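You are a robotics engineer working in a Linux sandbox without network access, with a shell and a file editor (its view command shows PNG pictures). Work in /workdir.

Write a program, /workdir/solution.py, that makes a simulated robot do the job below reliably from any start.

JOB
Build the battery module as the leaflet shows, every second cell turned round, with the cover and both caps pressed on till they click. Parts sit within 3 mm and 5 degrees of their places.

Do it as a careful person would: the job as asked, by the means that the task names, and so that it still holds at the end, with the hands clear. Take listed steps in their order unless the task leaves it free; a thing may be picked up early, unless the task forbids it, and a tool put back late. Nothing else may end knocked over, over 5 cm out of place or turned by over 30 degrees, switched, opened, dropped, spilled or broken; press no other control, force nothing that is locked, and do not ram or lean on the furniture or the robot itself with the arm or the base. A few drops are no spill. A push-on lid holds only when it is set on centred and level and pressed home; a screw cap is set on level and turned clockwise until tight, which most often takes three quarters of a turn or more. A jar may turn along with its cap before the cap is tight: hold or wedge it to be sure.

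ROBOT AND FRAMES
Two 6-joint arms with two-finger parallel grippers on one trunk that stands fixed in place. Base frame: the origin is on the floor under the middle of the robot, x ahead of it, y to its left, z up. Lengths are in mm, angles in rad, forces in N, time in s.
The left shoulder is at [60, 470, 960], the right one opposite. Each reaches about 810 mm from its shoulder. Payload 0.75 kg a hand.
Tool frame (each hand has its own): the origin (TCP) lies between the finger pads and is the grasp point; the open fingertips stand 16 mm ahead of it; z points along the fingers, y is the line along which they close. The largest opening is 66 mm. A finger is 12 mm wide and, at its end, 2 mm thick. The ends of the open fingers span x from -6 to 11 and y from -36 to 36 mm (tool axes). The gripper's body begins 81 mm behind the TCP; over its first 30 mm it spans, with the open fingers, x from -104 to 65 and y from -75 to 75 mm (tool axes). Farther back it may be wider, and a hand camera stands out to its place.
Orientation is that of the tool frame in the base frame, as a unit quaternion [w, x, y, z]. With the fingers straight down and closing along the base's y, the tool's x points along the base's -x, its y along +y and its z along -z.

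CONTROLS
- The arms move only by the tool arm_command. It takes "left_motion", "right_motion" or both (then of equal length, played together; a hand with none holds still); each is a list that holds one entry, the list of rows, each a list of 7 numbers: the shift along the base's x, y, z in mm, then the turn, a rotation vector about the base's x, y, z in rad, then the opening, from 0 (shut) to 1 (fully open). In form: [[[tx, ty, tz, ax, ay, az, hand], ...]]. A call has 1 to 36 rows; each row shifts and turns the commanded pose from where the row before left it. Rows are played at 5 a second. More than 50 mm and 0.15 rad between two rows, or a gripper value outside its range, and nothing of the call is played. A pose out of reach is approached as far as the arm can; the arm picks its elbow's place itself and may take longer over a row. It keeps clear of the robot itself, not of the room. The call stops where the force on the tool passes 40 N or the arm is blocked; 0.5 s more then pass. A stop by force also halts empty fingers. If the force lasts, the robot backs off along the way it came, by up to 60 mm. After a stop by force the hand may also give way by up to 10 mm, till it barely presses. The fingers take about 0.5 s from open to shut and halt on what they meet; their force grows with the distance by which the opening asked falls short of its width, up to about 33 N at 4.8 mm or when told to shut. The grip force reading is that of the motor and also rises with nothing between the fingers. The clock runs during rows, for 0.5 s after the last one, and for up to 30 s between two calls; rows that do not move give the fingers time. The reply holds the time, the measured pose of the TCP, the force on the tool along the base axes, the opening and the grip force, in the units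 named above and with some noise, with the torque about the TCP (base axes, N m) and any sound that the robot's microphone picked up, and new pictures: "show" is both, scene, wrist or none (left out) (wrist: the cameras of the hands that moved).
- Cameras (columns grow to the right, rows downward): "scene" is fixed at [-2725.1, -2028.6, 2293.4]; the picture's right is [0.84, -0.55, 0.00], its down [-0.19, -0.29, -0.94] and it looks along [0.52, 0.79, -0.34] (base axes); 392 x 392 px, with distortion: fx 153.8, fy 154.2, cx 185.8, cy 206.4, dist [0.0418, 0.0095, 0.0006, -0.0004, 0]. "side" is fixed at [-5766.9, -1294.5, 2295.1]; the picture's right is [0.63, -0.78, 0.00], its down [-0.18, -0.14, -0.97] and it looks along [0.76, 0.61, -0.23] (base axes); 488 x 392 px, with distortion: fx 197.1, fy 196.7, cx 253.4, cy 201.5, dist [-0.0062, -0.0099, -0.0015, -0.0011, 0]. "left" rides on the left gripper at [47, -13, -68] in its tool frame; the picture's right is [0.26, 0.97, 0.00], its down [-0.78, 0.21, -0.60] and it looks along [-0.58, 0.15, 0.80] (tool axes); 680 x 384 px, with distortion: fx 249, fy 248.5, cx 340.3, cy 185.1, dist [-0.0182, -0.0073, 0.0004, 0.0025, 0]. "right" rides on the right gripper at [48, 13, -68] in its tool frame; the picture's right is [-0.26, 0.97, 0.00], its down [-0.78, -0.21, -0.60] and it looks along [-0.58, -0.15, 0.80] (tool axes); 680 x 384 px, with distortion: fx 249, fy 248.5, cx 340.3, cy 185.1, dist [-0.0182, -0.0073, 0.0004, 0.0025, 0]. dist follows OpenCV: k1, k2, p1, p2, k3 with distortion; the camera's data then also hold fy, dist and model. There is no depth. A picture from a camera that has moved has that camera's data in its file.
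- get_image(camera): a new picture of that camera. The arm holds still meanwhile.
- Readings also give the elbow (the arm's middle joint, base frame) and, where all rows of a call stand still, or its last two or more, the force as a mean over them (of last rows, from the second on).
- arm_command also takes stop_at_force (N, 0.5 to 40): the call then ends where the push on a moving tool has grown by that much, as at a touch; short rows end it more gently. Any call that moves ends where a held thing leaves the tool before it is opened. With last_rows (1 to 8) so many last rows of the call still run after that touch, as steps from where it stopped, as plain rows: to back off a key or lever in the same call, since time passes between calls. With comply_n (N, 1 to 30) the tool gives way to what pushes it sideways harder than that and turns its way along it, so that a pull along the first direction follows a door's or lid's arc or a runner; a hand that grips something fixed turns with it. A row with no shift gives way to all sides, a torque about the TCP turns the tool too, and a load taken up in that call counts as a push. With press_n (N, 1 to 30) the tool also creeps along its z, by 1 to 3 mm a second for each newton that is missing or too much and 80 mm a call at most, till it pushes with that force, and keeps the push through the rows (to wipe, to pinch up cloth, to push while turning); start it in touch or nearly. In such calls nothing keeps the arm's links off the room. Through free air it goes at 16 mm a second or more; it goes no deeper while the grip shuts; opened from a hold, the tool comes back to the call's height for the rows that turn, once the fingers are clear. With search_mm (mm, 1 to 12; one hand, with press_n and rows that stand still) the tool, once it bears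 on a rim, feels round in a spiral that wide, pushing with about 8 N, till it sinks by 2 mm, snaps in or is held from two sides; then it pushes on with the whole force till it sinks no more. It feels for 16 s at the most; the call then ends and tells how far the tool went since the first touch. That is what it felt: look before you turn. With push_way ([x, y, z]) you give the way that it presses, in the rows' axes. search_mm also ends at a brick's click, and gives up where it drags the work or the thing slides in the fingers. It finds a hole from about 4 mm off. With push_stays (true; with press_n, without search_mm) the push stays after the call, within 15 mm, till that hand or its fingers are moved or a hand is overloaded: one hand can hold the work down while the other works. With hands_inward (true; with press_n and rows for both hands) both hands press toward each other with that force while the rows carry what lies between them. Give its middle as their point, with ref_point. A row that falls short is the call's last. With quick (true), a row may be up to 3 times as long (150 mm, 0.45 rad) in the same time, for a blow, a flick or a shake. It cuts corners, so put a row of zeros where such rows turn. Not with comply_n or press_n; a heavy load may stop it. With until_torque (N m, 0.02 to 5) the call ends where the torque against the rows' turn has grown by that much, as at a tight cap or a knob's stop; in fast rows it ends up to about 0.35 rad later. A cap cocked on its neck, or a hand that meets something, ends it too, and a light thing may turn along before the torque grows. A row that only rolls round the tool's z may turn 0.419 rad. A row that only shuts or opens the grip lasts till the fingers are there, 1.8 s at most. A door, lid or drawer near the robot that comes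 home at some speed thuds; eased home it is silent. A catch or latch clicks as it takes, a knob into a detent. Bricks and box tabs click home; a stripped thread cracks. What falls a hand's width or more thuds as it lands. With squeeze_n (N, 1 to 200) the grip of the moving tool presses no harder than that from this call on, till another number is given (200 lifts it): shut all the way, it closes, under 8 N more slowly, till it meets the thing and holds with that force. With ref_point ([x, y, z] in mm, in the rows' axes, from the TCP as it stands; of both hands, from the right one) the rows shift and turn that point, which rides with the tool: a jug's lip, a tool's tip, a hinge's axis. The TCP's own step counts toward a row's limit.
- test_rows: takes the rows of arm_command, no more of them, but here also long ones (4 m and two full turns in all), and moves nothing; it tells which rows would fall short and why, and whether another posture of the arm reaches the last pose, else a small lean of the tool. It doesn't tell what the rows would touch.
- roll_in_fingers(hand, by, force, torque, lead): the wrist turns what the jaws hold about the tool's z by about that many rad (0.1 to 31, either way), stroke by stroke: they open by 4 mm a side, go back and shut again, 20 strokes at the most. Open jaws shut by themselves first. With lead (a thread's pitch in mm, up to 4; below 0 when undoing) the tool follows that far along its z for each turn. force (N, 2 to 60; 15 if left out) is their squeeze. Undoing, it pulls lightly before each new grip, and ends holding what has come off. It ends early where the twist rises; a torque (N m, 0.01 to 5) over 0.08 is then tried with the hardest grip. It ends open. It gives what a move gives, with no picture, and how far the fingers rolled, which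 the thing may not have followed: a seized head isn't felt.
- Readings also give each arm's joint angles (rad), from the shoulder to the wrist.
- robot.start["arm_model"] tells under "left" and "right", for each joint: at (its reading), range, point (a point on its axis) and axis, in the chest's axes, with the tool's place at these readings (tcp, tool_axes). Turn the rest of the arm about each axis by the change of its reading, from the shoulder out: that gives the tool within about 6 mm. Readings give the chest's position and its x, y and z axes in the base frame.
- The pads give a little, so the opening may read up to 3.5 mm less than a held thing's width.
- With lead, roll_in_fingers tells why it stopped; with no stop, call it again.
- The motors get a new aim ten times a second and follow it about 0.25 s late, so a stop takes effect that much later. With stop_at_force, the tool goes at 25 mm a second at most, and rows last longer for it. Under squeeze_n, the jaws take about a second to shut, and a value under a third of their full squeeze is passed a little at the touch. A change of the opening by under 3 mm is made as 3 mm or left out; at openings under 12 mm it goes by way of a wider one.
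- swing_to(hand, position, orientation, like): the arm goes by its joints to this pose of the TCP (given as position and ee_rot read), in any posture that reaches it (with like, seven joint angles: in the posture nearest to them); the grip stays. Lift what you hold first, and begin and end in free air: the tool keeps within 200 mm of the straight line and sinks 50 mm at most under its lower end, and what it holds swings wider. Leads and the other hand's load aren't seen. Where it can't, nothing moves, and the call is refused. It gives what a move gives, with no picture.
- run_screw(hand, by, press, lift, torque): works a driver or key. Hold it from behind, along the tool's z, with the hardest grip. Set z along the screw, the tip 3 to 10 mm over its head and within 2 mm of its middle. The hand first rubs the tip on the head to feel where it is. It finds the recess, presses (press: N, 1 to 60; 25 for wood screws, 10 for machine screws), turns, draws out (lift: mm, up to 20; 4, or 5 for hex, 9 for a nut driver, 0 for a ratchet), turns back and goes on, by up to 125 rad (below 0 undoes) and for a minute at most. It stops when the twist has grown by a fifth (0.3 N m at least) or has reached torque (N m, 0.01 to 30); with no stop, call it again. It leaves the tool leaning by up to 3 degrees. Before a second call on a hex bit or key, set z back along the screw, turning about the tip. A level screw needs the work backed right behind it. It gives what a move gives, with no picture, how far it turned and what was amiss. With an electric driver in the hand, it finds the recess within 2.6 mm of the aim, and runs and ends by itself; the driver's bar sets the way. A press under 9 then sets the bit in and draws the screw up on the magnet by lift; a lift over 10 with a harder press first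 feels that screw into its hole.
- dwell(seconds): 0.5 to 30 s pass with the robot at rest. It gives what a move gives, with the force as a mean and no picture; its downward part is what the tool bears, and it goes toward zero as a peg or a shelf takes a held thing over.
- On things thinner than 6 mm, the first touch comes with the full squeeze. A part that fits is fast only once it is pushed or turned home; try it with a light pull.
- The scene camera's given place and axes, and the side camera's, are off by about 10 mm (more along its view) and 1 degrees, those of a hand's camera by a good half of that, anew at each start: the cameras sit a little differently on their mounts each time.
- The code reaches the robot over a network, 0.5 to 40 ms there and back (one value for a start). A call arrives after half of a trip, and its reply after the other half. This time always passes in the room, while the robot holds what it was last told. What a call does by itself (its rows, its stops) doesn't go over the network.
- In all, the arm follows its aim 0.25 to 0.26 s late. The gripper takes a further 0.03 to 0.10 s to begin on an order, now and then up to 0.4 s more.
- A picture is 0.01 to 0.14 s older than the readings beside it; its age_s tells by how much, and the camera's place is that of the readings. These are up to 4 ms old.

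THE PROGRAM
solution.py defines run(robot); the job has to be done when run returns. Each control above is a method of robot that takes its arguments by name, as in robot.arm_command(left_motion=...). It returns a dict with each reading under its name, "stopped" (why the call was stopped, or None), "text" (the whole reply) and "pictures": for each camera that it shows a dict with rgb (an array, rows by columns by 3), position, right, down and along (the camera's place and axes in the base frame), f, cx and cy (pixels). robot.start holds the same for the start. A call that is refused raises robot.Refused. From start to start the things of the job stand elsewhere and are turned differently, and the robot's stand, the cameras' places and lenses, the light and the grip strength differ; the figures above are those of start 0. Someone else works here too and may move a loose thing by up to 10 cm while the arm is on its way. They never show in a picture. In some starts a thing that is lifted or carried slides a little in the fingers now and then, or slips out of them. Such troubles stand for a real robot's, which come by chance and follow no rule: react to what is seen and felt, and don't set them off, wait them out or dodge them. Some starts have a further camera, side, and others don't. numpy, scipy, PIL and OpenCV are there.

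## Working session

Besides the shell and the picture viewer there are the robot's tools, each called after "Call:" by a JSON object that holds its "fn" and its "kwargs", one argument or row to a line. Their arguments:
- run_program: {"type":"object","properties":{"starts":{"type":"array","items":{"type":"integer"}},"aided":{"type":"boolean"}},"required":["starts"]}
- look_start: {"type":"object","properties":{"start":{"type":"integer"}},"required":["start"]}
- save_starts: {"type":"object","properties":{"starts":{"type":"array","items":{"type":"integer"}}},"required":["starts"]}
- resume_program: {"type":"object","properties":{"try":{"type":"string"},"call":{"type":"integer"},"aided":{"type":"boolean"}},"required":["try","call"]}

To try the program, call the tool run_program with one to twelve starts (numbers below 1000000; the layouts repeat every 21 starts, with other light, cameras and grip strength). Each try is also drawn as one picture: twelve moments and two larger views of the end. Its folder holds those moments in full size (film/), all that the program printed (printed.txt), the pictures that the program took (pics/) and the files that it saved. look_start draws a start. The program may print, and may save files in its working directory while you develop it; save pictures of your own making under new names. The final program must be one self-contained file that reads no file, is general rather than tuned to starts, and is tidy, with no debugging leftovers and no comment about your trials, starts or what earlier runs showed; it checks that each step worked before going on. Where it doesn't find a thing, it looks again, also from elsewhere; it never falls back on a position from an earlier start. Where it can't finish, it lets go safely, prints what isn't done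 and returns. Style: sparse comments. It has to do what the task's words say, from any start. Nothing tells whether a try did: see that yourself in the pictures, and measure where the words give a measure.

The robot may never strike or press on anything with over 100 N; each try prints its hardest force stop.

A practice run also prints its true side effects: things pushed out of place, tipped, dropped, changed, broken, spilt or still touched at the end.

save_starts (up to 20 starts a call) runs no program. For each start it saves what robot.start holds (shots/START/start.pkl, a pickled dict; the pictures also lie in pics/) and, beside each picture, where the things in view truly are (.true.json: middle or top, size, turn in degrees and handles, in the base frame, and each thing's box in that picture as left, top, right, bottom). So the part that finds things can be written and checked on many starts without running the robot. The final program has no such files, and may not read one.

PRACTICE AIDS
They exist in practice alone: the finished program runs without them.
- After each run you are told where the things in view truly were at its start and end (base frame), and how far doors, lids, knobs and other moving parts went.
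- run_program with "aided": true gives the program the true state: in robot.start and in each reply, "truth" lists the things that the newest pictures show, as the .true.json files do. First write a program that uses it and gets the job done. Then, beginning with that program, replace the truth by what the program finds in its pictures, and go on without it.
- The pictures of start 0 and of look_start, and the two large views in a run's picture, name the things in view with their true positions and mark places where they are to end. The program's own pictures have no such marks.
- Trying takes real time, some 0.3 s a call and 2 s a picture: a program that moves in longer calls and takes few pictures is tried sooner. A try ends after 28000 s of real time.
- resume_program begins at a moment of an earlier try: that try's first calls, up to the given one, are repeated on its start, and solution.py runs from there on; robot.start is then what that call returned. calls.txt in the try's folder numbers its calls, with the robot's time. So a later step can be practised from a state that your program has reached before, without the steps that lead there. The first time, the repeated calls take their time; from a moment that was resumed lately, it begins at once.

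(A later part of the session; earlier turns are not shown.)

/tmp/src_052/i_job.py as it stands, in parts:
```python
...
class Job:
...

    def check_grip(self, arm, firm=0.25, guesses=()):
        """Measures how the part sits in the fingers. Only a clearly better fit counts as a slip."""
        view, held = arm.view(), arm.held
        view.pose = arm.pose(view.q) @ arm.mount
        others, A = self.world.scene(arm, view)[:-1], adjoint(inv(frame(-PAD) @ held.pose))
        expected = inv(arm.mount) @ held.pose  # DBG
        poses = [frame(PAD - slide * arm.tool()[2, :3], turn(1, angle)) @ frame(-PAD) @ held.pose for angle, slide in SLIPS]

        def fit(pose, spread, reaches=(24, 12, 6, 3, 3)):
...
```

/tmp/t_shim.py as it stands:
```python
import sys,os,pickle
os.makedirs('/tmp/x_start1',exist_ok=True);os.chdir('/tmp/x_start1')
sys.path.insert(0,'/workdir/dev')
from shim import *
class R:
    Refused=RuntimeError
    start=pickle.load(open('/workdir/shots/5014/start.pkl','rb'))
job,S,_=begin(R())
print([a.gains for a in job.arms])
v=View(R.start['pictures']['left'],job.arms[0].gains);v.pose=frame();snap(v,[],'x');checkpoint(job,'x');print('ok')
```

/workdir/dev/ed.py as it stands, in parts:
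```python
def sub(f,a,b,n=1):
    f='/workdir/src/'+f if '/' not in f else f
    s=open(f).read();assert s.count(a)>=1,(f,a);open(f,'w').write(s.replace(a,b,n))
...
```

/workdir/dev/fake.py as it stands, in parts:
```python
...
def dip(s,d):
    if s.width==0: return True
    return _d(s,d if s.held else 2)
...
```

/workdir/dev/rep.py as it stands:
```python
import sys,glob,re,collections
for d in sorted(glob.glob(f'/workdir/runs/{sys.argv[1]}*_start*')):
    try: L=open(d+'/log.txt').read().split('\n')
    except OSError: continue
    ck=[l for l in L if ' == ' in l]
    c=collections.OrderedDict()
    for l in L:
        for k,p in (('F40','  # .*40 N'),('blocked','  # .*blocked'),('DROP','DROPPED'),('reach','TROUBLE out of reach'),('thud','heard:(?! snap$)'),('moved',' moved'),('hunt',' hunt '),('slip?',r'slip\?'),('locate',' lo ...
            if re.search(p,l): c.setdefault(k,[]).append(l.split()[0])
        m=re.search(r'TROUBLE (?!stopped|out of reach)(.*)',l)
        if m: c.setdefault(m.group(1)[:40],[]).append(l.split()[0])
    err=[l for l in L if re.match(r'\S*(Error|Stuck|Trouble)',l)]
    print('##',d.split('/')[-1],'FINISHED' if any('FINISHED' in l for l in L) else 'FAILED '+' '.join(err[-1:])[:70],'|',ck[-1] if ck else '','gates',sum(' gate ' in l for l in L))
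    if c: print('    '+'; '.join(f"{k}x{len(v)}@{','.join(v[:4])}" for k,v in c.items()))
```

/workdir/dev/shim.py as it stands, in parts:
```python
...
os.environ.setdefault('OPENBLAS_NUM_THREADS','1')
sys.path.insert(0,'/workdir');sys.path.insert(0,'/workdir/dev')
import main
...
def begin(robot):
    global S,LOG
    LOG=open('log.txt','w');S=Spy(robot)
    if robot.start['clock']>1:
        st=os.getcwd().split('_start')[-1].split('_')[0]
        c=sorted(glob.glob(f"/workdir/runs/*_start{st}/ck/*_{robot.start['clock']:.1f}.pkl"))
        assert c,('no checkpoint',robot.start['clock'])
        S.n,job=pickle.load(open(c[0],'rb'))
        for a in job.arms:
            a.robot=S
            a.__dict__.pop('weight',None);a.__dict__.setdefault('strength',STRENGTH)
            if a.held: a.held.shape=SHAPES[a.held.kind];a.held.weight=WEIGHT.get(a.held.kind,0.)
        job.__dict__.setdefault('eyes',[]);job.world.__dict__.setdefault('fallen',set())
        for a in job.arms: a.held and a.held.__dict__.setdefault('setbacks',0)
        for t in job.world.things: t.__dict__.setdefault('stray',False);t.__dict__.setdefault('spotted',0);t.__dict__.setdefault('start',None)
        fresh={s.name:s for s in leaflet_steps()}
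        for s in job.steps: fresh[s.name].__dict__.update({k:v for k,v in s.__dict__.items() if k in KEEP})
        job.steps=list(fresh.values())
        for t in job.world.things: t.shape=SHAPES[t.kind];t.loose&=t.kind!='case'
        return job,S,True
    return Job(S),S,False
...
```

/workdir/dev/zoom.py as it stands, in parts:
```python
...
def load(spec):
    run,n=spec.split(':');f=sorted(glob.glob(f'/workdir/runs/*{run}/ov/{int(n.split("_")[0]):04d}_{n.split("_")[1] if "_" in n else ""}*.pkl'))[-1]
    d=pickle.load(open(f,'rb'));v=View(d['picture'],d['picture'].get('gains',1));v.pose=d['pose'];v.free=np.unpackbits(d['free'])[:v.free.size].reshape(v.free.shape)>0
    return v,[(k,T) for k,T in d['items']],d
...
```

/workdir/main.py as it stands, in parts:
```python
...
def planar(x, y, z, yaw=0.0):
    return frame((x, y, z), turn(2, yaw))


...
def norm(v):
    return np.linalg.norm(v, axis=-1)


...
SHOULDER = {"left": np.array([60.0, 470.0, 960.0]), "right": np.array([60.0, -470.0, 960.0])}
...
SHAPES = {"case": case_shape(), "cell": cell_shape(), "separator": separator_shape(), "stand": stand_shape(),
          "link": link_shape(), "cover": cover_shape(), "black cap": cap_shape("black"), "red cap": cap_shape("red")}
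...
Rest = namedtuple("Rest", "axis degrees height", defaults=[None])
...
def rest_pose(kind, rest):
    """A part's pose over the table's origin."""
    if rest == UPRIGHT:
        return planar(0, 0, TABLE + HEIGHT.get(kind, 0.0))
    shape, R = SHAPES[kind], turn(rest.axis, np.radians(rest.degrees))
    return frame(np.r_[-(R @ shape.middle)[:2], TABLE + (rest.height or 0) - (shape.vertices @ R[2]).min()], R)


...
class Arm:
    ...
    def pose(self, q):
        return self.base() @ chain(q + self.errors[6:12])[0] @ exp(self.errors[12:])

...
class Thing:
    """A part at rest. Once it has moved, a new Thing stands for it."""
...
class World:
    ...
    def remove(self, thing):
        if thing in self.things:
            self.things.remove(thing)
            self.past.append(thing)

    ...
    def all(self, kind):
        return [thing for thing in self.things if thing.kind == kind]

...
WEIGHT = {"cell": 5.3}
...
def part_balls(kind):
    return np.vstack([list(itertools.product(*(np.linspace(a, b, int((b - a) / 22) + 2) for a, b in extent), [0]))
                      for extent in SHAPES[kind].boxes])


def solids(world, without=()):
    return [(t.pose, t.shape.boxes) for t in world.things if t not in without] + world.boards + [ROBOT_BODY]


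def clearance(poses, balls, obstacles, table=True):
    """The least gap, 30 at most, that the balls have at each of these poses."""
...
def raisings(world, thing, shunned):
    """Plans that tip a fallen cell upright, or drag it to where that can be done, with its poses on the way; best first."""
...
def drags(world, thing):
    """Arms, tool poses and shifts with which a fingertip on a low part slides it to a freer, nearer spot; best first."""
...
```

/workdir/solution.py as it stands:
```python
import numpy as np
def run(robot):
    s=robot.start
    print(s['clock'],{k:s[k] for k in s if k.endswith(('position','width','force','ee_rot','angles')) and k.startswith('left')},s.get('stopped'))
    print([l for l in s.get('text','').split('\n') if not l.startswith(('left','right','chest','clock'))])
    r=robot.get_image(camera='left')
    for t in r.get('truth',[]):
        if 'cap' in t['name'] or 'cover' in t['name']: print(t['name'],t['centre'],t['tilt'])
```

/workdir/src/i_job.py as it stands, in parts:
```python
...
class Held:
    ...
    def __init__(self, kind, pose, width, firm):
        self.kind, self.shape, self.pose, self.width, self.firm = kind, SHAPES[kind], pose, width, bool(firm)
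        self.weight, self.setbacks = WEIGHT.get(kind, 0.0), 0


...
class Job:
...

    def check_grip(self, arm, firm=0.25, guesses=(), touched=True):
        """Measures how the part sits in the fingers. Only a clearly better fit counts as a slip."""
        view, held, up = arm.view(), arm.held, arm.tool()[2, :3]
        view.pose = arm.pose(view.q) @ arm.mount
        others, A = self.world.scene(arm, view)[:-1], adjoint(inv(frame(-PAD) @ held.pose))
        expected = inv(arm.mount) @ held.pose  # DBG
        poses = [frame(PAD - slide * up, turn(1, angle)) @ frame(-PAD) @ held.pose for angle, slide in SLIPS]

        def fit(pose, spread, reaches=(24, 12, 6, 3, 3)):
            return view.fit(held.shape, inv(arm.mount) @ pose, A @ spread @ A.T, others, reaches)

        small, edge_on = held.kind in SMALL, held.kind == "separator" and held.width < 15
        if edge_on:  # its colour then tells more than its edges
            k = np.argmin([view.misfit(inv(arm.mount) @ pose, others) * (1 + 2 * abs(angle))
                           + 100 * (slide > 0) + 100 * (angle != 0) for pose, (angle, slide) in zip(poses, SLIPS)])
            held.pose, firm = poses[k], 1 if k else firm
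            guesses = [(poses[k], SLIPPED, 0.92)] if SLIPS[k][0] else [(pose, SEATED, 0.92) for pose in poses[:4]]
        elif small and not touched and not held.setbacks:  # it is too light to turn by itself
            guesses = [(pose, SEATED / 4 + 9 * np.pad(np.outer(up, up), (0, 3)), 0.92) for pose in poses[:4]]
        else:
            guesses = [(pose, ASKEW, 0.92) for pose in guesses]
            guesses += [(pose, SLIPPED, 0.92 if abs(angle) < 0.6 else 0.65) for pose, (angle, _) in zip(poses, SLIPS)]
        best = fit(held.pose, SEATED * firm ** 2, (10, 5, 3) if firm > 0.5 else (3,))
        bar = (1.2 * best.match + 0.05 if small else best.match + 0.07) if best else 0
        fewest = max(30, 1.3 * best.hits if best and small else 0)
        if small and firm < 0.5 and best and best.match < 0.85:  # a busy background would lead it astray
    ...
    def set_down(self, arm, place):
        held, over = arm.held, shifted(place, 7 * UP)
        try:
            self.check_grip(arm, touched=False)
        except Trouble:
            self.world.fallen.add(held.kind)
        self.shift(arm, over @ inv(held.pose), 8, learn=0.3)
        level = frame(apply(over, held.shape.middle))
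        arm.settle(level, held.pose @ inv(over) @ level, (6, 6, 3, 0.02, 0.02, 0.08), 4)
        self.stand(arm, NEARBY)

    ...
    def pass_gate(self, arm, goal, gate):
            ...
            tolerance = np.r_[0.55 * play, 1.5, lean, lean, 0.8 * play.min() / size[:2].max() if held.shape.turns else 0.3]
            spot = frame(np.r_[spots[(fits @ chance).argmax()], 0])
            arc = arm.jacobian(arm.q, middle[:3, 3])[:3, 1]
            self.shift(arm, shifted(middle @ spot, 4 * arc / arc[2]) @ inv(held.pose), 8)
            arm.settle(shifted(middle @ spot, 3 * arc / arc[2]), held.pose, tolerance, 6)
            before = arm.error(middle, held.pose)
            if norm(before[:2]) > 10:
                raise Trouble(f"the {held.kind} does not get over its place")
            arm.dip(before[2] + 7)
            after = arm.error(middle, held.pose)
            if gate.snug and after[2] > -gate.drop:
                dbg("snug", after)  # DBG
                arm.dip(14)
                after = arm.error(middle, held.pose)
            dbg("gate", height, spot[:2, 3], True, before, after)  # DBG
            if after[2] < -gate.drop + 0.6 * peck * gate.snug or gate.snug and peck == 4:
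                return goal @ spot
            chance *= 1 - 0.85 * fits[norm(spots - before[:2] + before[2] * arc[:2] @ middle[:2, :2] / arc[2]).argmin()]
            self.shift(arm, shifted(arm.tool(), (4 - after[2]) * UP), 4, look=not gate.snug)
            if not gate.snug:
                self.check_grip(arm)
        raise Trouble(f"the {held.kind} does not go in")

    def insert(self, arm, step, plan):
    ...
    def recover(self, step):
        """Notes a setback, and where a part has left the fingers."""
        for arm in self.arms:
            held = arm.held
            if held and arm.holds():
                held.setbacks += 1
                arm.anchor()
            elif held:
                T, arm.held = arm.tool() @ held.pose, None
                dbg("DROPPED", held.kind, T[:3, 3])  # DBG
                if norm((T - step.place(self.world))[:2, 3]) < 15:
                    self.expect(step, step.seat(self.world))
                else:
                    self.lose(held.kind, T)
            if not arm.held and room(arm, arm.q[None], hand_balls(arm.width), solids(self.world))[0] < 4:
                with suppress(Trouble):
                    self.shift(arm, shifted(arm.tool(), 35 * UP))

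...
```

```bash
cd /workdir; python3 - <<'E'
import sys;sys.path.insert(0,'/workdir/dev')
from ed import *
sub('i_job.py','''firm=0.25, guesses=(), touched=True):''','''firm=0.25, guesses=()):''')
sub('i_job.py','''elif small and not touched and not held.setbacks:  # it is too light to turn by itself''','''elif small and firm < 0.5 and not held.touched:  # it is too light to turn by itself''')
sub('i_job.py','''self.check_grip(arm, touched=False)''','''self.check_grip(arm)''',2)
sub('i_job.py','''        self.weight, self.setbacks = WEIGHT.get(kind, 0.0), 0
''','''        self.weight, self.setbacks, self.touched = WEIGHT.get(kind, 0.0), 0, False
''')
sub('i_job.py','''            arm.dip(before[2] + 7)
''','''            held.touched = True
            arm.dip(before[2] + 7)
''')
sub('i_job.py','''                held.setbacks += 1
''','''                held.setbacks += 1
                held.touched |= arm.lost
''')
sub('dev/shim.py'.join(['/workdir/','']),'''a.held and a.held.__dict__.setdefault('setbacks',0)''','''a.held and (a.held.__dict__.setdefault('setbacks',0),a.held.__dict__.setdefault('touched',False))''')
E
python3 dev/build.py; cat dev/fake.py; sed -n '/^FALLS/,/^$/p;/^def rest_pose/,/^$/p;/^def at_rest/,/^$/p' src/*.py; ls runs/050_start2036/ck | head -40 | tr '\n' ' '
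```

```text
"""offline kinematic dry run of the whole job from a run's first checkpoint: fake.py mode seeds run..  (mode: plain, move, lie)"""
import sys;sys.path.insert(0,'/workdir/dev')
from shim import *
import shim
from data import ck
OUT=[];CUR={}
def dbg(*a):
    if a[0]=='pick': OUT.append(f"{a[2][0]}{a[7][5:]}"+('~%.1f'%a[5][0] if a[5][0] else '')+('' if a[6] else '>')+('P' if a[8]==6.4 else '')+a[10][:1])
    if a[0]=='draw in': OUT.append('{%s}'%a[2][6:].replace('0.00','')) 
    if a[0]=='TROUBLE': OUT.append('!'+a[1][:22])
    if os.environ.get('V'): print(*map(fmt,a))
main.dbg=dbg;main.snap=main.checkpoint=lambda *a:None;main.true=lambda s:''
def follow(s,path,learn=0,rest=0,look=False,dragging=False):
    path=np.array(path);P=np.vstack([s.q,path])
    if path[:,2].min()<0.58 and CUR.get('warn')!='q':OUT.append('[q2 %.2f]'%path[:,2].min());CUR['warn']='q'
    over=s.overload(P[1:],s.weight())*(np.diff(P[:,1])<-1e-3)
    if not dragging and over.max()>1.6: OUT.append('[over %.1f]'%over.max())
    g=room(s,path,hand_balls(s.width,None),solids(CUR['job'].world,CUR.get('skip',[]))).min()
    if g<-4: OUT.append('[hit %.0f]'%g)
    s.q=np.minimum(path[-1],HIGH);CUR['calls']+=1;return True
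def grip(s,width,rows=4,look=False):
    s.width=min(width,66) if width else CUR.pop('w',0);return True
class V: pass
def see(s,arm):
    v=V();v.measured=dict.fromkeys(s.world.things,1);v.pose=arm.tool()@arm.mount;v.bare=np.zeros(s.world.mat.shape,bool);return v
_g=Job.grasp
def grasp(s,plan,held,hover): CUR['w']=held.width;return _g(s,plan,held,hover)
def lean(s,q,tip,f): s.snaps+=1;s.q=q;return True
_d=Arm.dip
def dip(s,d):
    if s.width==0: return True
    return _d(s,d if s.held else 2)
_p=Job.press
def press(s,step): CUR['skip']=[step.thing];_p(s,step);s.expect(step,step.seat(s.world));return True
Arm.follow,Arm.grip,Arm.play,Arm.lean,Arm.dip=follow,grip,lambda s,*a,**k:True,lean,dip
Job.see,Job.check_grip,Job.inspect,Job.grasp,Job.press=see,lambda *a,**k:None,lambda *a:True,grasp,press
Arm.anchor=lambda s:None
def nohunt(s,kind,n=0): raise Stuck('lacking '+kind)
Job.hunt=nohunt
def load(run):
    job=pickle.load(open(sorted(glob.glob(f'/workdir/runs/{run}/ck/*'))[0],'rb'))[1];job.steps=leaflet_steps();job.eyes=[];job.world.fallen=set()
    last=ck(run+'/ck/*')
    for t in job.world.things: t.shape=SHAPES[t.kind];t.stray=False;t.spotted=0
    for k in job.world.lacking():
        for t in last.world.past+last.world.things:
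            if t.kind==k and t.loose and k in job.world.lacking() and t.seen>0.3 and all(norm((t.pose-u.pose)[:2,3])>25 for u in job.world.things): job.world.add(Thing(k,t.pose))
    return job
def disturb(job,mode,rng):
    w=job.world;c=[t for t in w.things if t.loose and t.kind not in('stand','separator')] if mode=='move' else w.all(mode[4:] or 'cell')
    t=c[rng.integers(len(c))];w.remove(t)
    for _ in range(500):
        a=rng.uniform(0,7);d=rng.uniform(40,100)*np.array([np.cos(a),np.sin(a),0]);P=shifted(t.pose,d)
        if mode!='move':
            yaw=np.arctan2(t.pose[1,0],t.pose[0,0])+rng.normal(0,.3 if t.kind=='cell' else 2)+np.pi*rng.integers(2)
            P=planar(*(t.pose[:2,3]+d[:2]*(1 if t.kind!='separator' else 1.6)),0,yaw)@rest_pose(t.kind,FALLS[t.kind][int(os.environ.get('R',0))])
        if clearance(P[None],part_balls(t.kind),solids(w),False)[0]>12 and w.on_table(apply(P,t.shape.vertices)[:,:2]).all() and min(norm(P[:2,3]-p[:2]) for p in SHOULDER.values())<720: break
    w.add(Thing(t.kind,P));return t.kind,P[:2,3].astype(int)
if __name__=='__main__':
  mode,seeds=sys.argv[1],range(*map(int,sys.argv[2].split(':')))
  for run in sys.argv[3:]:
    for seed in seeds:
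        job=load(glob.glob(f'/workdir/runs/*_start{run}')[0].split('/')[-1]);CUR.update(job=job,calls=0,warn=None);OUT.clear();t0=time.time();what=''
        if mode!='plain': what=disturb(job,mode,np.random.default_rng(seed*1000+int(run)))
        res='ok'
        try:
            for step in job.steps:
                if what and job.steps.index(step)>max(i for i,s in enumerate(job.steps) if s.kind==what[0]): break
                if what and step.kind!=what[0]:
                    c=[t for t in job.world.all(step.kind) if t.loose]
                    if c: job.world.remove(c[0])
                    job.expect(step,step.place(job.world));continue
                job.achieve(step);OUT.append('|')
        except Stuck as e: res='STUCK '+str(e)
        o=' '.join(k if n==1 else f'{k}x{n}' for k,n in ((k,len(list(g))) for k,g in itertools.groupby(OUT))).replace(' |',',')
        if res!='ok' or '!' in o or '[' in o or not os.environ.get('Q'): print(run,'L%d'%(int(run)%21),seed,*what,res,o[:230],'%.0fs'%(time.time()-t0),flush=True)
FALLS = {"cell": [Rest(0, 90), Rest(1, 90), Rest(0, 25, 0), Rest(0, 55, 0), Rest(0, 110, 0), Rest(1, 25, 0), Rest(1, 60, 0)],
         "separator": [Rest(0, 90), Rest(0, 90, 30), Rest(0, 90, 14), Rest(0, 40, 24), Rest(0, 36, 3),
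                       Rest(0, 68, 0), Rest(0, 110, 0)],
         "link": [Rest(0, 90), UPSIDE_DOWN], "red cap": [Rest(1, 90), UPSIDE_DOWN], "black cap": [Rest(1, 90), UPSIDE_DOWN]}
AREA = np.array([(170.0, -900.0), (1000.0, 750.0)])
BEARINGS, ELEVATIONS = 16, np.radians([30, 52, 75])

def rest_pose(kind, rest):
    """A part's pose over the table's origin."""
    if rest == UPRIGHT:
        return planar(0, 0, TABLE + HEIGHT.get(kind, 0.0))
    shape, R = SHAPES[kind], turn(rest.axis, np.radians(rest.degrees))
    return frame(np.r_[-(R @ shape.middle)[:2], TABLE + (rest.height or 0) - (shape.vertices @ R[2]).min()], R)

def at_rest(shape, pose):
    """The pose into which a part settles when it is let go on the table."""
    axis = np.abs(pose[2, :3]).argmax()
    lean = np.cross(pose[:3, axis] * np.sign(pose[2, axis]), UP)
    R = Rotation.from_rotvec(lean / np.sinc(np.arcsin(norm(lean)) / np.pi)).as_matrix() @ pose[:3, :3]
    return frame(np.r_[(apply(pose, shape.middle) - R @ shape.middle)[:2], TABLE - (shape.vertices @ R[2]).min()], R)

0022_86.5.pkl 0033_139.5.pkl 0034_147.2.pkl 0050_178.5.pkl 0059_207.0.pkl 0061_218.5.pkl 0065_226.2.pkl 0078_262.9.pkl 0087_292.1.pkl 0089_305.9.pkl 0109_340.8.pkl 0121_375.2.pkl 0122_382.8.pkl 0126_390.5.pkl 0136_421.6.pkl 0139_440.4.pkl 0157_471.9.pkl 0172_536.1.pkl 0174_548.8.pkl 0178_557.7.pkl 0186_578.0.pkl 0188_586.7.pkl 0206_617.0.pkl 0217_641.7.pkl 0220_658.7.pkl 0239_691.8.pkl 0248_718.1.pkl 0250_733.3.pkl 0259_751.3.pkl 0267_768.5.pkl 0268_774.1.pkl 0280_796.7.pkl 0289_822.5.pkl 0291_834.9.pkl 0301_852.5.pkl 0312_886.5.pkl 0321_918.8.pkl 0323_927.6.pkl 0336_949.1.pkl 0346_979.1.pkl 
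```

```bash
cd /workdir/dev; cat > t_far.py <<'E'
"""which lying-cell poses have a raising plan or a drag: layout 20 at cell 4, and a map"""
import sys;sys.path.insert(0,'/workdir/dev')
from data import *
job=pickle.load(open('/workdir/runs/050_start2036/ck/0157_471.9.pkl','rb'))[1];w=job.world
for t in w.things: t.shape=SHAPES[t.kind]
c=[t for t in w.all('cell') if t.loose][0];w.remove(c)
print('board',[b[0][:3,3] for b in w.boards])
def test(x,y,yaw):
    t=Thing('cell',planar(x,y,0,yaw)@rest_pose('cell',Rest(0,90)))
    if clearance(t.pose[None],part_balls('cell'),solids(w),False)[0]<-1: return None
    w.things.append(t)
    r=next(raisings(w,t,lambda *a:0),None);d=next(drags(w,t),None) if r is None else None
    w.things.pop();return r,d,t
if __name__=='__main__':
  for x,y in ((778,-219),(770,-200),(740,-120),(700,-100),(720,50),(640,100),(450,-20),(640,300),(720,300)):
    out=[]
    for yaw in np.arange(8)*np.pi/4:
        t0=time.time();o=test(x,y,yaw);out.append('-' if o is None else 'R%.0f'%o[0].cost if o[0] else 'D' if o[1] else 'x')
    print(x,y,'r=%.0f'%min(norm(np.array([x,y])-p[:2]) for p in SHOULDER.values()),' '.join(out),flush=True)
E
time timeout 560 python3 t_far.py
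```

```text
board [array([811.86, -90.  , 740.  ])]
778 -219 r=761 - - - - - - - -
770 -200 r=760 - - - - - - - -
740 -120 r=765 x x x x x x x x
700 -100 r=739 x x x x x x x x
720 50 r=782 x x x x x x x x
640 100 r=688 D D D R10 R8 D R10 R7
450 -20 r=595 - - - - - - - -
640 300 r=604 R4 R11 D R6 R5 R8 R8 R8
720 300 r=682 R8 D D R14 R7 R10 R15 R8
real	0m43.656s
user	0m43.466s
sys	0m0.135s
```

```bash
cd /workdir; cp dev/sol_std.py solution.py; cat solution.py; python3 /tmp/t_shim.py | tail -2; cd dev; Q=1 timeout 300 python3 fake.py plain 0:1 2019; rm -rf /tmp/src_055; cp -r /workdir/src /tmp/src_055; df -h /workdir | tail -1
```

```text
import sys
sys.path.insert(0,'/workdir/dev')
from shim import *
def run(robot):
    job,S,resumed=begin(robot)
    try:
        if not resumed: job.survey()
        dbg('lacking',job.world.lacking(),[b[0][:3,3] for b in job.world.boards])
        for step in job.steps:
            if not step.done: job.achieve(step)
        job.leave()
        dbg('FINISHED');print('finished')
    except Exception: dbg(traceback.format_exc());print(traceback.format_exc()[-40:])
[array([1.06, 1.  , 0.95], dtype=float32), array([1., 1., 1.], dtype=float32)]
ok
/dev/vda        252G   30G   52G  37% /
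```

Call:
{"fn": "run_program", "kwargs": {
  "starts": [7003,7006,7007,7008,7010,7013,7017,7019],
  "aided": true
}}

```text
start 7003: the program ran to its end; ended at 526 s after 160 calls; force stops 2, the hardest at 40 N; side effects: pm cell3 is still touched; picture: runs/055_start7003/film.png
truly, at the start (base frame, mm): slim prismatic cell middle [501.0, 123.0, 795.0], turned -8.0 degrees; slim prismatic cell middle [621.0, 133.0, 795.0], turned -9.0 degrees; slim prismatic cell middle [625.0, 215.0, 795.0], turned -91.0 degrees; slim prismatic cell middle [465.0, 273.0, 795.0], turned 53.0 degrees; cell separator middle [533.0, -227.0, 792.0], turned -99.0 degrees; push-on link middle [502.0, -35.0, 748.0], turned 71.0 degrees; cell separator middle [524.0, -287.0, 792.0], turned -99.0 degrees; push-on link middle [655.0, -172.0, 748.0], turned -142.0 degrees; cell separator middle [514.0, -346.0, 792.0], turned -99.0 degrees; push-on link middle [545.0, -443.0, 748.0], turned 177.0 degrees; module cover middle [754.0, -366.0, 765.0], turned 158.0 degrees; red terminal cap middle [478.0, 361.0, 751.0], turned -82.0 degrees; module case middle [605.0, -50.0, 798.0], turned -90.0 degrees; separator stand middle [524.0, -287.0, 755.0], turned -99.0 degrees
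truly, at the end (base frame, mm): slim prismatic cell middle [605.0, -66.0, 808.0], turned -90.0 degrees; slim prismatic cell middle [621.0, 133.0, 795.0], turned -9.0 degrees; slim prismatic cell middle [609.0, -19.0, 939.0], turned 93.0 degrees; slim prismatic cell middle [604.0, 0.0, 808.0], turned -90.0 degrees; cell separator middle [533.0, -227.0, 792.0], turned -99.0 degrees; push-on link middle [502.0, -35.0, 748.0], turned 71.0 degrees; cell separator middle [524.0, -287.0, 792.0], turned -99.0 degrees; push-on link middle [655.0, -172.0, 748.0], turned -142.0 degrees; module cover middle [754.0, -366.0, 765.0], turned 158.0 degrees; red terminal cap middle [478.0, 361.0, 751.0], turned -82.0 degrees; module case middle [605.0, -50.0, 798.0], turned -90.0 degrees; leaflet middle [869.0, -37.0, 873.0], turned -88.0 degrees; separator stand middle [524.0, -287.0, 755.0], turned -99.0 degrees
 the cell 2 does not get into its place

start 7006: the program ran to its end; ended at 1304 s after 446 calls; force stops 0; side effects: none; picture: runs/055_start7006/film.png
truly, at the start (base frame, mm): slim prismatic cell middle [360.0, -91.0, 795.0], turned -3.0 degrees; slim prismatic cell middle [533.0, 84.0, 795.0], turned 106.0 degrees; slim prismatic cell middle [496.0, 229.0, 795.0], turned 2.0 degrees; slim prismatic cell middle [541.0, 390.0, 795.0], turned -174.0 degrees; cell separator middle [406.0, -252.0, 792.0], turned -67.0 degrees; push-on link middle [598.0, -441.0, 748.0], turned 126.0 degrees; cell separator middle [430.0, -307.0, 792.0], turned -67.0 degrees; push-on link middle [604.0, -115.0, 748.0], turned -77.0 degrees; cell separator middle [453.0, -363.0, 792.0], turned -67.0 degrees; push-on link middle [294.0, -313.0, 748.0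], turned 56.0 degrees; module cover middle [565.0, -318.0, 765.0], turned -90.0 degrees; black terminal cap middle [478.0, 417.0, 751.0], turned 101.0 degrees; red terminal cap middle [378.0, 210.0, 751.0], turned 134.0 degrees; module case middle [455.0, -100.0, 798.0], turned -90.0 degrees; separator stand middle [430.0, -307.0, 755.0], turned -67.0 degrees
truly, at the end (base frame, mm): slim prismatic cell middle [455.0, -50.0, 808.0], turned -90.0 degrees; slim prismatic cell middle [454.0, -150.0, 808.0], turned 90.0 degrees; slim prismatic cell middle [455.0, -117.0, 808.0], turned -90.0 degrees; slim prismatic cell middle [454.0, -83.0, 808.0], turned 90.0 degrees; cell separator middle [455.0, -100.0, 819.0], turned -90.0 degrees; cell separator middle [455.0, -133.0, 819.0], turned -90.0 degrees; module cover middle [454.0, -100.0, 866.0], turned -90.0 degrees; black terminal cap middle [425.0, -50.0, 878.0], turned -49.0 degrees; red terminal cap middle [424.0, -149.0, 878.0], turned -17.0 degrees; separator stand middle [430.0, -308.0, 755.0], turned -67.0 degrees
finished

start 7007: the program ran to its end; ended at 1153 s after 417 calls; force stops 0; side effects: none; picture: runs/055_start7007/film.png
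truly, at the start (base frame, mm): slim prismatic cell middle [385.0, -376.0, 795.0], turned 180.0 degrees; slim prismatic cell middle [494.0, -78.0, 795.0], turned -61.0 degrees; slim prismatic cell middle [614.0, -24.0, 795.0], turned 128.0 degrees; slim prismatic cell middle [326.0, 152.0, 795.0], turned -27.0 degrees; cell separator middle [563.0, -433.0, 792.0], turned -110.0 degrees; push-on link middle [295.0, -413.0, 748.0], turned -38.0 degrees; cell separator middle [542.0, -489.0, 792.0], turned -110.0 degrees; push-on link middle [670.0, -511.0, 748.0], turned 56.0 degrees; module cover middle [313.0, -664.0, 765.0], turned -169.0 degrees; black terminal cap middle [527.0, 280.0, 751.0], turned 159.0 degrees; red terminal cap middle [444.0, 294.0, 751.0], turned -159.0 degrees; module case middle [505.0, -250.0, 798.0], turned -90.0 degrees; separator stand middle [542.0, -489.0, 755.0], turned -110.0 degrees
truly, at the end (base frame, mm): slim prismatic cell middle [504.0, -200.0, 808.0], turned -90.0 degrees; slim prismatic cell middle [504.0, -267.0, 808.0], turned -90.0 degrees; slim prismatic cell middle [504.0, -300.0, 808.0], turned 90.0 degrees; slim prismatic cell middle [504.0, -234.0, 808.0], turned 90.0 degrees; cell separator middle [505.0, -284.0, 819.0], turned -90.0 degrees; cell separator middle [504.0, -251.0, 819.0], turned -90.0 degrees; module cover middle [504.0, -250.0, 866.0], turned -90.0 degrees; black terminal cap middle [475.0, -200.0, 878.0], turned -113.0 degrees; red terminal cap middle [474.0, -299.0, 878.0], turned -71.0 degrees; separator stand middle [542.0, -490.0, 755.0], turned -110.0 degrees; module case middle [504.0, -250.0, 798.0], turned -90.0 degrees
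finished

start 7008: the program ran to its end; ended at 1201 s after 408 calls; force stops 0; side effects: none; picture: runs/055_start7008/film.png
truly, at the start (base frame, mm): slim prismatic cell middle [328.0, -27.0, 795.0], turned -104.0 degrees; slim prismatic cell middle [596.0, 172.0, 795.0], turned -166.0 degrees; slim prismatic cell middle [350.0, 152.0, 795.0], turned 177.0 degrees; slim prismatic cell middle [653.0, 388.0, 795.0], turned -140.0 degrees; cell separator middle [429.0, -204.0, 792.0], turned -98.0 degrees; push-on link middle [234.0, -189.0, 748.0], turned -57.0 degrees; cell separator middle [421.0, -263.0, 792.0], turned -98.0 degrees; push-on link middle [331.0, -160.0, 748.0], turned 81.0 degrees; cell separator middle [413.0, -323.0, 792.0], turned -98.0 degrees; push-on link middle [623.0, -462.0, 748.0], turned -178.0 degrees; module cover middle [554.0, -331.0, 765.0], turned -76.0 degrees; black terminal cap middle [580.0, 271.0, 751.0], turned 7.0 degrees; red terminal cap middle [521.0, 457.0, 751.0], turned -86.0 degrees; module case middle [455.0, -50.0, 798.0], turned -90.0 degrees; separator stand middle [421.0, -263.0, 755.0], turned -98.0 degrees
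truly, at the end (base frame, mm): slim prismatic cell middle [455.0, -66.0, 808.0], turned -90.0 degrees; slim prismatic cell middle [454.0, -100.0, 808.0], turned 90.0 degrees; slim prismatic cell middle [454.0, -33.0, 808.0], turned 90.0 degrees; cell separator middle [455.0, -49.0, 819.0], turned 90.0 degrees; cell separator middle [453.0, -82.0, 819.0], turned -90.0 degrees; module cover middle [454.0, -50.0, 866.0], turned -90.0 degrees; black terminal cap middle [424.0, 0.0, 878.0], turned -51.0 degrees; red terminal cap middle [424.0, -99.0, 878.0], turned 126.0 degrees; separator stand middle [421.0, -265.0, 755.0], turned -98.0 degrees
finished

start 7010: the program ran to its end; ended at 1592 s after 539 calls; force stops 1, the hardest at 40 N; side effects: none; picture: runs/055_start7010/film.png
truly, at the start (base frame, mm): slim prismatic cell middle [362.0, -89.0, 795.0], turned -100.0 degrees; slim prismatic cell middle [612.0, 125.0, 795.0], turned -84.0 degrees; slim prismatic cell middle [572.0, 267.0, 795.0], turned -110.0 degrees; slim prismatic cell middle [489.0, 329.0, 795.0], turned -96.0 degrees; cell separator middle [527.0, -189.0, 792.0], turned -62.0 degrees; push-on link middle [351.0, -421.0, 748.0], turned 111.0 degrees; cell separator middle [555.0, -242.0, 792.0], turned -62.0 degrees; push-on link middle [701.0, -364.0, 748.0], turned -58.0 degrees; cell separator middle [583.0, -296.0, 792.0], turned -62.0 degrees; push-on link middle [327.0, -233.0, 748.0], turned -80.0 degrees; module cover middle [590.0, -454.0, 765.0], turned 87.0 degrees; black terminal cap middle [642.0, 486.0, 751.0], turned 79.0 degrees; red terminal cap middle [599.0, 335.0, 751.0], turned -75.0 degrees; module case middle [505.0, 0.0, 798.0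], turned -90.0 degrees; separator stand middle [555.0, -242.0, 755.0], turned -62.0 degrees
truly, at the end (base frame, mm): slim prismatic cell middle [505.0, -16.0, 808.0], turned -90.0 degrees; slim prismatic cell middle [504.0, -50.0, 808.0], turned 90.0 degrees; cell separator middle [503.0, -33.0, 819.0], turned -90.0 degrees; module cover middle [504.0, 0.0, 866.0], turned -90.0 degrees; black terminal cap middle [475.0, 50.0, 878.0], turned 49.0 degrees; red terminal cap middle [474.0, -49.0, 878.0], turned -44.0 degrees
finished

start 7013: the program ran to its end; ended at 1350 s after 468 calls; force stops 0; side effects: none; picture: runs/055_start7013/film.png
truly, at the start (base frame, mm): slim prismatic cell middle [662.0, -145.0, 795.0], turned -9.0 degrees; slim prismatic cell middle [487.0, 97.0, 795.0], turned -87.0 degrees; slim prismatic cell middle [381.0, 63.0, 795.0], turned -85.0 degrees; slim prismatic cell middle [562.0, 406.0, 795.0], turned 167.0 degrees; cell separator middle [518.0, -259.0, 792.0], turned -121.0 degrees; push-on link middle [662.0, -431.0, 748.0], turned 166.0 degrees; cell separator middle [487.0, -310.0, 792.0], turned -121.0 degrees; push-on link middle [372.0, -561.0, 748.0], turned -102.0 degrees; cell separator middle [456.0, -361.0, 792.0], turned -121.0 degrees; push-on link middle [548.0, -483.0, 748.0], turned 91.0 degrees; module cover middle [668.0, -300.0, 765.0], turned 65.0 degrees; black terminal cap middle [498.0, 187.0, 751.0], turned -63.0 degrees; module case middle [555.0, -100.0, 798.0], turned -90.0 degrees; separator stand middle [487.0, -310.0, 755.0], turned -121.0 degrees
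truly, at the end (base frame, mm): slim prismatic cell middle [555.0, -150.0, 808.0], turned 90.0 degrees; slim prismatic cell middle [555.0, -84.0, 808.0], turned 90.0 degrees; slim prismatic cell middle [554.0, -51.0, 808.0], turned -90.0 degrees; slim prismatic cell middle [555.0, -117.0, 808.0], turned -90.0 degrees; cell separator middle [555.0, -134.0, 819.0], turned -90.0 degrees; cell separator middle [555.0, -100.0, 819.0], turned 90.0 degrees; cell separator middle [556.0, -66.0, 819.0], turned 90.0 degrees; module cover middle [555.0, -101.0, 866.0], turned -90.0 degrees; red terminal cap middle [525.0, -150.0, 878.0], turned -41.0 degrees; separator stand middle [486.0, -310.0, 755.0], turned -121.0 degrees
finished

start 7017: the program ran to its end; ended at 1411 s after 471 calls; force stops 0; side effects: none; picture: runs/055_start7017/film.png
truly, at the start (base frame, mm): slim prismatic cell middle [704.0, -182.0, 795.0], turned 41.0 degrees; slim prismatic cell middle [595.0, 159.0, 795.0], turned -161.0 degrees; slim prismatic cell middle [491.0, 113.0, 795.0], turned -170.0 degrees; slim prismatic cell middle [435.0, 243.0, 795.0], turned 31.0 degrees; cell separator middle [540.0, -313.0, 792.0], turned -80.0 degrees; push-on link middle [518.0, -537.0, 748.0], turned -90.0 degrees; cell separator middle [551.0, -372.0, 792.0], turned -80.0 degrees; push-on link middle [386.0, -331.0, 748.0], turned 18.0 degrees; cell separator middle [562.0, -431.0, 792.0], turned -80.0 degrees; push-on link middle [433.0, -460.0, 748.0], turned 56.0 degrees; module cover middle [760.0, -400.0, 765.0], turned -133.0 degrees; separator stand middle [551.0, -372.0, 755.0], turned -80.0 degrees; module case middle [555.0, -100.0, 798.0], turned -90.0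 degrees
truly, at the end (base frame, mm): slim prismatic cell middle [555.0, -150.0, 808.0], turned 90.0 degrees; slim prismatic cell middle [554.0, -84.0, 808.0], turned 90.0 degrees; slim prismatic cell middle [555.0, -117.0, 808.0], turned -90.0 degrees; slim prismatic cell middle [555.0, -51.0, 808.0], turned -90.0 degrees; cell separator middle [556.0, -68.0, 819.0], turned -90.0 degrees; cell separator middle [556.0, -99.0, 819.0], turned -90.0 degrees; module cover middle [554.0, -100.0, 866.0], turned -90.0 degrees; black terminal cap middle [524.0, -51.0, 878.0], turned 31.0 degrees; red terminal cap middle [525.0, -150.0, 878.0], turned 33.0 degrees; separator stand middle [551.0, -373.0, 755.0], turned -80.0 degrees
finished

start 7019: the program ran to its end; ended at 1324 s after 457 calls; force stops 0; side effects: none; picture: runs/055_start7019/film.png
truly, at the start (base frame, mm): slim prismatic cell middle [415.0, -47.0, 795.0], turned -22.0 degrees; slim prismatic cell middle [497.0, 89.0, 795.0], turned -19.0 degrees; slim prismatic cell middle [395.0, 142.0, 795.0], turned -73.0 degrees; slim prismatic cell middle [454.0, 264.0, 795.0], turned -76.0 degrees; cell separator middle [516.0, -250.0, 792.0], turned -84.0 degrees; push-on link middle [415.0, -242.0, 748.0], turned -114.0 degrees; cell separator middle [523.0, -309.0, 792.0], turned -84.0 degrees; push-on link middle [432.0, -389.0, 748.0], turned 78.0 degrees; cell separator middle [529.0, -369.0, 792.0], turned -84.0 degrees; module cover middle [728.0, -312.0, 765.0], turned -77.0 degrees; black terminal cap middle [558.0, 156.0, 751.0], turned -37.0 degrees; module case middle [555.0, -100.0, 798.0], turned -90.0 degrees; separator stand middle [523.0, -309.0, 755.0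], turned -84.0 degrees
truly, at the end (base frame, mm): slim prismatic cell middle [555.0, -50.0, 808.0], turned -90.0 degrees; slim prismatic cell middle [555.0, -150.0, 808.0], turned 90.0 degrees; slim prismatic cell middle [554.0, -84.0, 808.0], turned 90.0 degrees; slim prismatic cell middle [555.0, -117.0, 808.0], turned -90.0 degrees; cell separator middle [555.0, -67.0, 819.0], turned -90.0 degrees; cell separator middle [556.0, -101.0, 819.0], turned -90.0 degrees; cell separator middle [555.0, -134.0, 819.0], turned -90.0 degrees; module cover middle [555.0, -100.0, 866.0], turned -90.0 degrees; red terminal cap middle [525.0, -150.0, 878.0], turned -135.0 degrees; separator stand middle [523.0, -310.0, 755.0], turned -84.0 degrees
finished
```

```bash
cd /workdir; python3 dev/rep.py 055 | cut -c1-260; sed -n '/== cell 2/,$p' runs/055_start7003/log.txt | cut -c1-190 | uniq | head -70
```

```text
## 055_start7003 FAILED main.Stuck: the cell 2 does not get into its place | 159 == cell 2 t=524 cpu=88 381MB gates 6
    setdownx3@37,81,127; slip?x2@125,143; F40x2@141,144; nowhere to put the cellx15@145,146,147,148
## 055_start7006 FINISHED | 431 == red cap t=1261 cpu=153 360MB gates 25
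    DROPx1@30; huntx1@33; setdownx3@70,117,164; slip?x3@162,325,382
## 055_start7007 FINISHED | 402 == red cap t=1119 cpu=127 477MB gates 24
    setdownx3@78,329,376; movedx1@279
## 055_start7008 FINISHED | 391 == red cap t=1156 cpu=131 348MB gates 25
    setdownx2@88,132
## 055_start7010 FINISHED | 521 == red cap t=1539 cpu=147 422MB gates 28
    setdownx2@90,145; slip?x1@156; F40x1@276; the separator does not get over its placx1@276; huntx1@381; missed the linkx1@381
## 055_start7013 FINISHED | 454 == red cap t=1310 cpu=141 498MB gates 24
    setdownx5@63,117,163,343
## 055_start7017 FINISHED | 456 == red cap t=1369 cpu=129 500MB gates 25
    setdownx5@33,77,128,175; slip?x1@278
## 055_start7019 FINISHED | 444 == red cap t=1289 cpu=144 497MB gates 27
    setdownx4@59,101,144,425
109 == cell 2 t=348 cpu=45 377MB
109 pick cell 2 left (624.1 213.2 740.0) cost 11.3 0 8 False tilt 30 28.00 over 1.5 q2 1.24 
118 at pick [0.5 -0.3 0.5 | 0.1 -0.0 -0.1]
119 width 27.70 [0.5 -0.4 0.6 | 0.1 -0.0 -0.1]
119 draw in [2, 30, 4, 12] aside 0.00 (0.8 1.2) (0.6 1.6)
121 drawn [-0.1 -1.8 0.3 | -0.3 -0.3 -0.1] (-0.7 -0.2 -4.3)
122 grip 0.92 575 [-0.1 0.1 0.4 | 0.0 -0.1 -0.1] 27.70
122 == cell 2 t=390 cpu=49 380MB
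122 place cell 2 (370.0 0.0 740.0) cost 9.8 0 False over 0.0 q2 1.50
125 == above t=412 cpu=49 380MB
125 slip? 0.34 0.98
125 grip 0.98 569 [0.3 -0.1 -4.7 | -0.0 -0.3 0.0] 27.70
127 set down [369.7 -1.1 740.8 | -0.1 -0.3 -89.9]
129 == cell 2 t=420 cpu=49 380MB
129 pick cell 2 right (369.5 -0.8 740.0) cost 7.7 0 8 True tilt 50 28.00 over 0.0 q2 1.72 
136 at pick [-1.4 -0.7 -0.4 | -0.2 0.3 0.2]
137 width 27.70 [-1.2 -0.8 -0.2 | -0.4 0.3 0.1]
138 grip 0.88 397 [0.9 -1.3 0.5 | -0.9 -0.1 0.0] 27.70
138 == cell 2 t=450 cpu=55 381MB
138 place cell 2 (603.2 -35.3 752.9) cost 7.0 15.50 True over 3.4 q2 0.54
141   # arm_command stopped in row 36 (right hand): the force on the tool passed its limit at 40 N (the readings are from after the stop); the commanded pose is now the measured one
141 TROUBLE stopped in row 36 (right hand): the force on the tool passed its limit at 40 N (the readings are fro
142 == cell 2 t=475 cpu=55 381MB
142 place cell 2 (603.2 -35.3 752.9) cost 7.0 15.50 True over 3.4 q2 0.54
143 == above t=479 cpu=55 381MB
143 slip? 0.71 0.82
143 grip 0.82 326 [-0.2 0.2 -0.0 | 0.2 0.2 0.1] 27.70
144   # arm_command stopped in row 3 (right hand): the force on the tool passed its limit at 40 N (the readings are from after the stop); the commanded pose is now the measured one
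144 TROUBLE stopped in row 3 (right hand): the force on the tool passed its limit at 40 N (the readings are from
145 == cell 2 t=482 cpu=56 381MB
145 TROUBLE nowhere to put the cell
146 == cell 2 t=486 cpu=59 381MB
146 TROUBLE nowhere to put the cell
147 == cell 2 t=489 cpu=62 381MB
147 TROUBLE nowhere to put the cell
148 == cell 2 t=492 cpu=64 381MB
148 TROUBLE nowhere to put the cell
149 == cell 2 t=495 cpu=66 381MB
149 TROUBLE nowhere to put the cell
150 == cell 2 t=498 cpu=69 381MB
150 TROUBLE nowhere to put the cell
151 == cell 2 t=501 cpu=71 381MB
151 TROUBLE nowhere to put the cell
152 == cell 2 t=503 cpu=73 381MB
152 TROUBLE nowhere to put the cell
153 == cell 2 t=506 cpu=75 381MB
153 TROUBLE nowhere to put the cell
154 == cell 2 t=509 cpu=77 381MB
154 TROUBLE nowhere to put the cell
155 == cell 2 t=512 cpu=79 381MB
155 TROUBLE nowhere to put the cell
156 == cell 2 t=515 cpu=82 381MB
156 TROUBLE nowhere to put the cell
157 == cell 2 t=518 cpu=84 381MB
157 TROUBLE nowhere to put the cell
158 == cell 2 t=521 cpu=86 381MB
158 TROUBLE nowhere to put the cell
159 == cell 2 t=524 cpu=88 381MB
159 TROUBLE nowhere to put the cell
160 Traceback (most recent call last):
  File "solution.py", line 10, in run
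    if not step.done: job.achieve(step)
                      ~~~~~~~~~~~^^^^^^
  File "/workdir/main.py", line 2434, in achieve
    raise Stuck(f"the {step.name} does not get into its place")
main.Stuck: the cell 2 does not get into its place
```

```bash
cd /workdir/dev; python3 tr.py 055_start7003 139 147; grep -E "place cell|above|gate|placed" ../runs/055_start7003/log.txt | cut -c1-170 | head -24; echo; grep -E "^(27[0-9]|28[0-4]) " ../runs/055_start7010/log.txt | cut -c1-200; python3 tr.py 055_start7010 272 279; sed -n '/^def shoulder_torque/,/^$/p;/^def slack/,/^$/p;/^LOW/p;/^def with_shoulder/,/^$/p' ../src/a_geometry.py
```

```text
139 r 36 dq   37   29 -482 -1248 -139 1755 | q-lead    0   28    8  -54    4   71 | q-aim   -1   17   28    8   -3   -8 | F  -15  -16   -8 
140 r 36 dq   26  228 -463 -665  464  911 | q-lead   -0   46   36    7   -3    6 | q-aim   -0   46   36    7   -3    6 | F   -8  -10  -13 
141 r 36 dq   10  145 -204  -63  183  105 | q-lead    3   67   45   11  -12   10 | q-aim    3   67   45   11  -12   10 | F   -8  -11   -5 STOP
142 swing_to
143 r 16 dq   -9   68  -37   -9  -23   18 | q-lead   -2   39  -20   29   18  -26 | q-aim   -4   67  -18   22   15  -18 | F   -2   -4   -8 
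144 r 12 dq    1    0   10   -2    3   19 | q-lead   -6   83  -42   40   51  -40 | q-aim   -4   56  -35   32   47  -31 | F  -16  -18   -7 STOP
145 swing_to
146 swing_to
147 swing_to
q [ 0.85  0.99  0.52 -0.72  1.08  1.08] learnt    1    3    3   -3    3   -6 /   -1   -1    1    1   -2    7
34 place cell 1 (345.0 350.0 740.0) cost 10.8 0 False over 0.0 q2 2.21
35 == above t=134 cpu=21 347MB
47 place cell 1 (603.5 -1.8 752.9) cost 4.1 15.50 True over 3.3 q2 0.78
49 == above t=181 cpu=30 375MB
52 gate 95 (0.0 0.0) True [1.1 -0.0 4.1 | 0.0 0.2 0.0] [-0.3 1.8 -6.0 | 1.2 0.7 -0.2]
55 gate 56 (0.0 0.0) True [-0.1 -1.1 3.3 | -0.2 0.2 -0.1] [-0.6 1.1 -3.8 | 0.7 0.6 0.1]
59 gate 18 (0.0 0.0) True [-0.8 -0.0 2.9 | 0.2 0.4 0.1] [-2.0 0.0 -6.4 | 0.4 0.7 -0.0]
64 placed 0.76 0.38 0.01 0.10 true (-1.0 0.5 0.0)
77 place cell 3 (345.0 0.0 740.0) cost 6.7 0 False over 0.0 q2 1.47
79 == above t=269 cpu=39 377MB
94 place cell 3 (602.9 -68.4 752.9) cost 2.1 0 True over 2.4 q2 1.00
97 == above t=325 cpu=44 377MB
99 gate 95 (0.0 0.0) True [1.4 0.2 4.2 | -0.0 -0.1 0.0] [-0.5 0.6 -6.9 | -0.6 0.7 0.4]
101 gate 56 (0.0 0.0) True [-0.1 0.8 2.7 | -0.2 0.3 0.1] [-1.2 -1.3 -5.6 | -0.5 0.8 0.1]
104 gate 18 (0.0 0.0) True [-0.6 0.9 1.7 | 0.3 0.2 -0.2] [-1.8 -0.8 -7.2 | -0.3 0.6 0.0]
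109 placed 0.78 0.60 0.01 0.36 true (0.0 0.5 0.0)
122 place cell 2 (370.0 0.0 740.0) cost 9.8 0 False over 0.0 q2 1.50
125 == above t=412 cpu=49 380MB
138 place cell 2 (603.2 -35.3 752.9) cost 7.0 15.50 True over 3.4 q2 0.54
142 place cell 2 (603.2 -35.3 752.9) cost 7.0 15.50 True over 3.4 q2 0.54
143 == above t=479 cpu=55 381MB

276   # arm_command stopped in row 3 (right hand): the force on the tool passed its limit at 40 N (the readings are from after the stop); the commanded pose is now the measured one
276 TROUBLE the separator does not get over its place
277 == separator 3 t=808 cpu=71 351MB
277 place separator 3 (505.8 -38.9 773.0) cost 1.5 8 True over 0.0 q2 0.77
278 == above t=813 cpu=71 351MB
278 grip 0.87 108 [-0.9 -0.3 0.2 | -0.1 0.7 0.1] 2.20
272 r  4 dq   -0    5   -9    3    3   -0 | q-lead    5  -44  -18  -14    4  -10 | q-aim    2  -22   -8  -10    4   -6 | F  -11  -11   14 
273 r  4 dq    4    6   -7  -13    4    9 | q-lead   -1  -45  -28  -16    5  -15 | q-aim    3  -20  -16  -16    5   -8 | F   -7   -5   17 
274 r  4 dq   -2   11  -24   11   15  -10 | q-lead   10  -41  -51  -17   16  -15 | q-aim    5  -15  -36  -12   16  -15 | F  -11  -10   18 
275 r  4 dq   -2    3   -9    7   12   -6 | q-lead   10  -48  -45  -20   13  -12 | q-aim    5  -20  -28  -12   13  -12 | F  -14  -14   12 
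276 r  4 dq   -0   -4    4   -5   -2    2 | q-lead    3  -45  -61  -11   22  -26 | q-aim    3  -17  -42  -11   20  -19 | F  -13  -15   -5 STOP
277 swing_to
278 r 20 dq   -9   -2  -59   38  121  -55 | q-lead    1   15   -7    9   12   -7 | q-aim   -5   23   13    0   10    1 | F   -9  -11   -4 
279 r 36 dq   10   -7   62  -28  -69   36 | q-lead   -4   11   -6    4    9   -5 | q-aim   -4   11   -6    4    9   -5 | F   -1   -2    4 
q [ 0.88  0.78  0.84 -0.37  1.22  0.97] learnt   -0  -15  -12  -14    1   -8 /    4   -8   10   -2    0   -0
LOW = np.array([-1.9, -1.7, 0.40, -2.95, 0.22, -2.95])
def with_shoulder(q, shoulder):
    """The posture that keeps the hand's height and bearing with the shoulder at another angle."""
    height = UPPER_ARM * (np.cos(q[1] + BEND) - np.cos(shoulder + BEND)) + FOREARM * np.cos(q[1] + q[2])
    elbow = max(np.arccos(height / FOREARM) - shoulder, LOW[2])
    wrist, R = chain([q[0], shoulder, elbow, 0, 0, 0])[2][3], chain(q)[0][:3, :3]
    return inverse(frame(wrist + HAND * R[:, 2], R))

def shoulder_torque(q, weight):
    """The torques, in N m, at which the shoulder sinks and at which it rises, with a weight in the hand."""
    _, shoulder, elbow, roll, pitch, _ = np.moveaxis(q, -1, 0)
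    fore = shoulder + elbow
    to_elbow = UPPER_ARM * np.sin(shoulder + BEND)
    to_wrist = to_elbow + FOREARM * np.sin(fore)
    to_tool = to_wrist + HAND * (np.sin(fore) * np.cos(pitch) + np.cos(fore) * np.sin(pitch) * np.cos(roll))
    own, load = (8.5 * to_elbow + 9.0 * to_wrist + 5.0 * to_tool) * 1e-3, weight * to_tool * 1e-3
    return 0.48 * own + 0.85 * load - 2.9, 1.15 * own + 1.4 * load + 2.9

def slack(q):
    return np.minimum(q - LOW, HIGH - q).min(-1)
```

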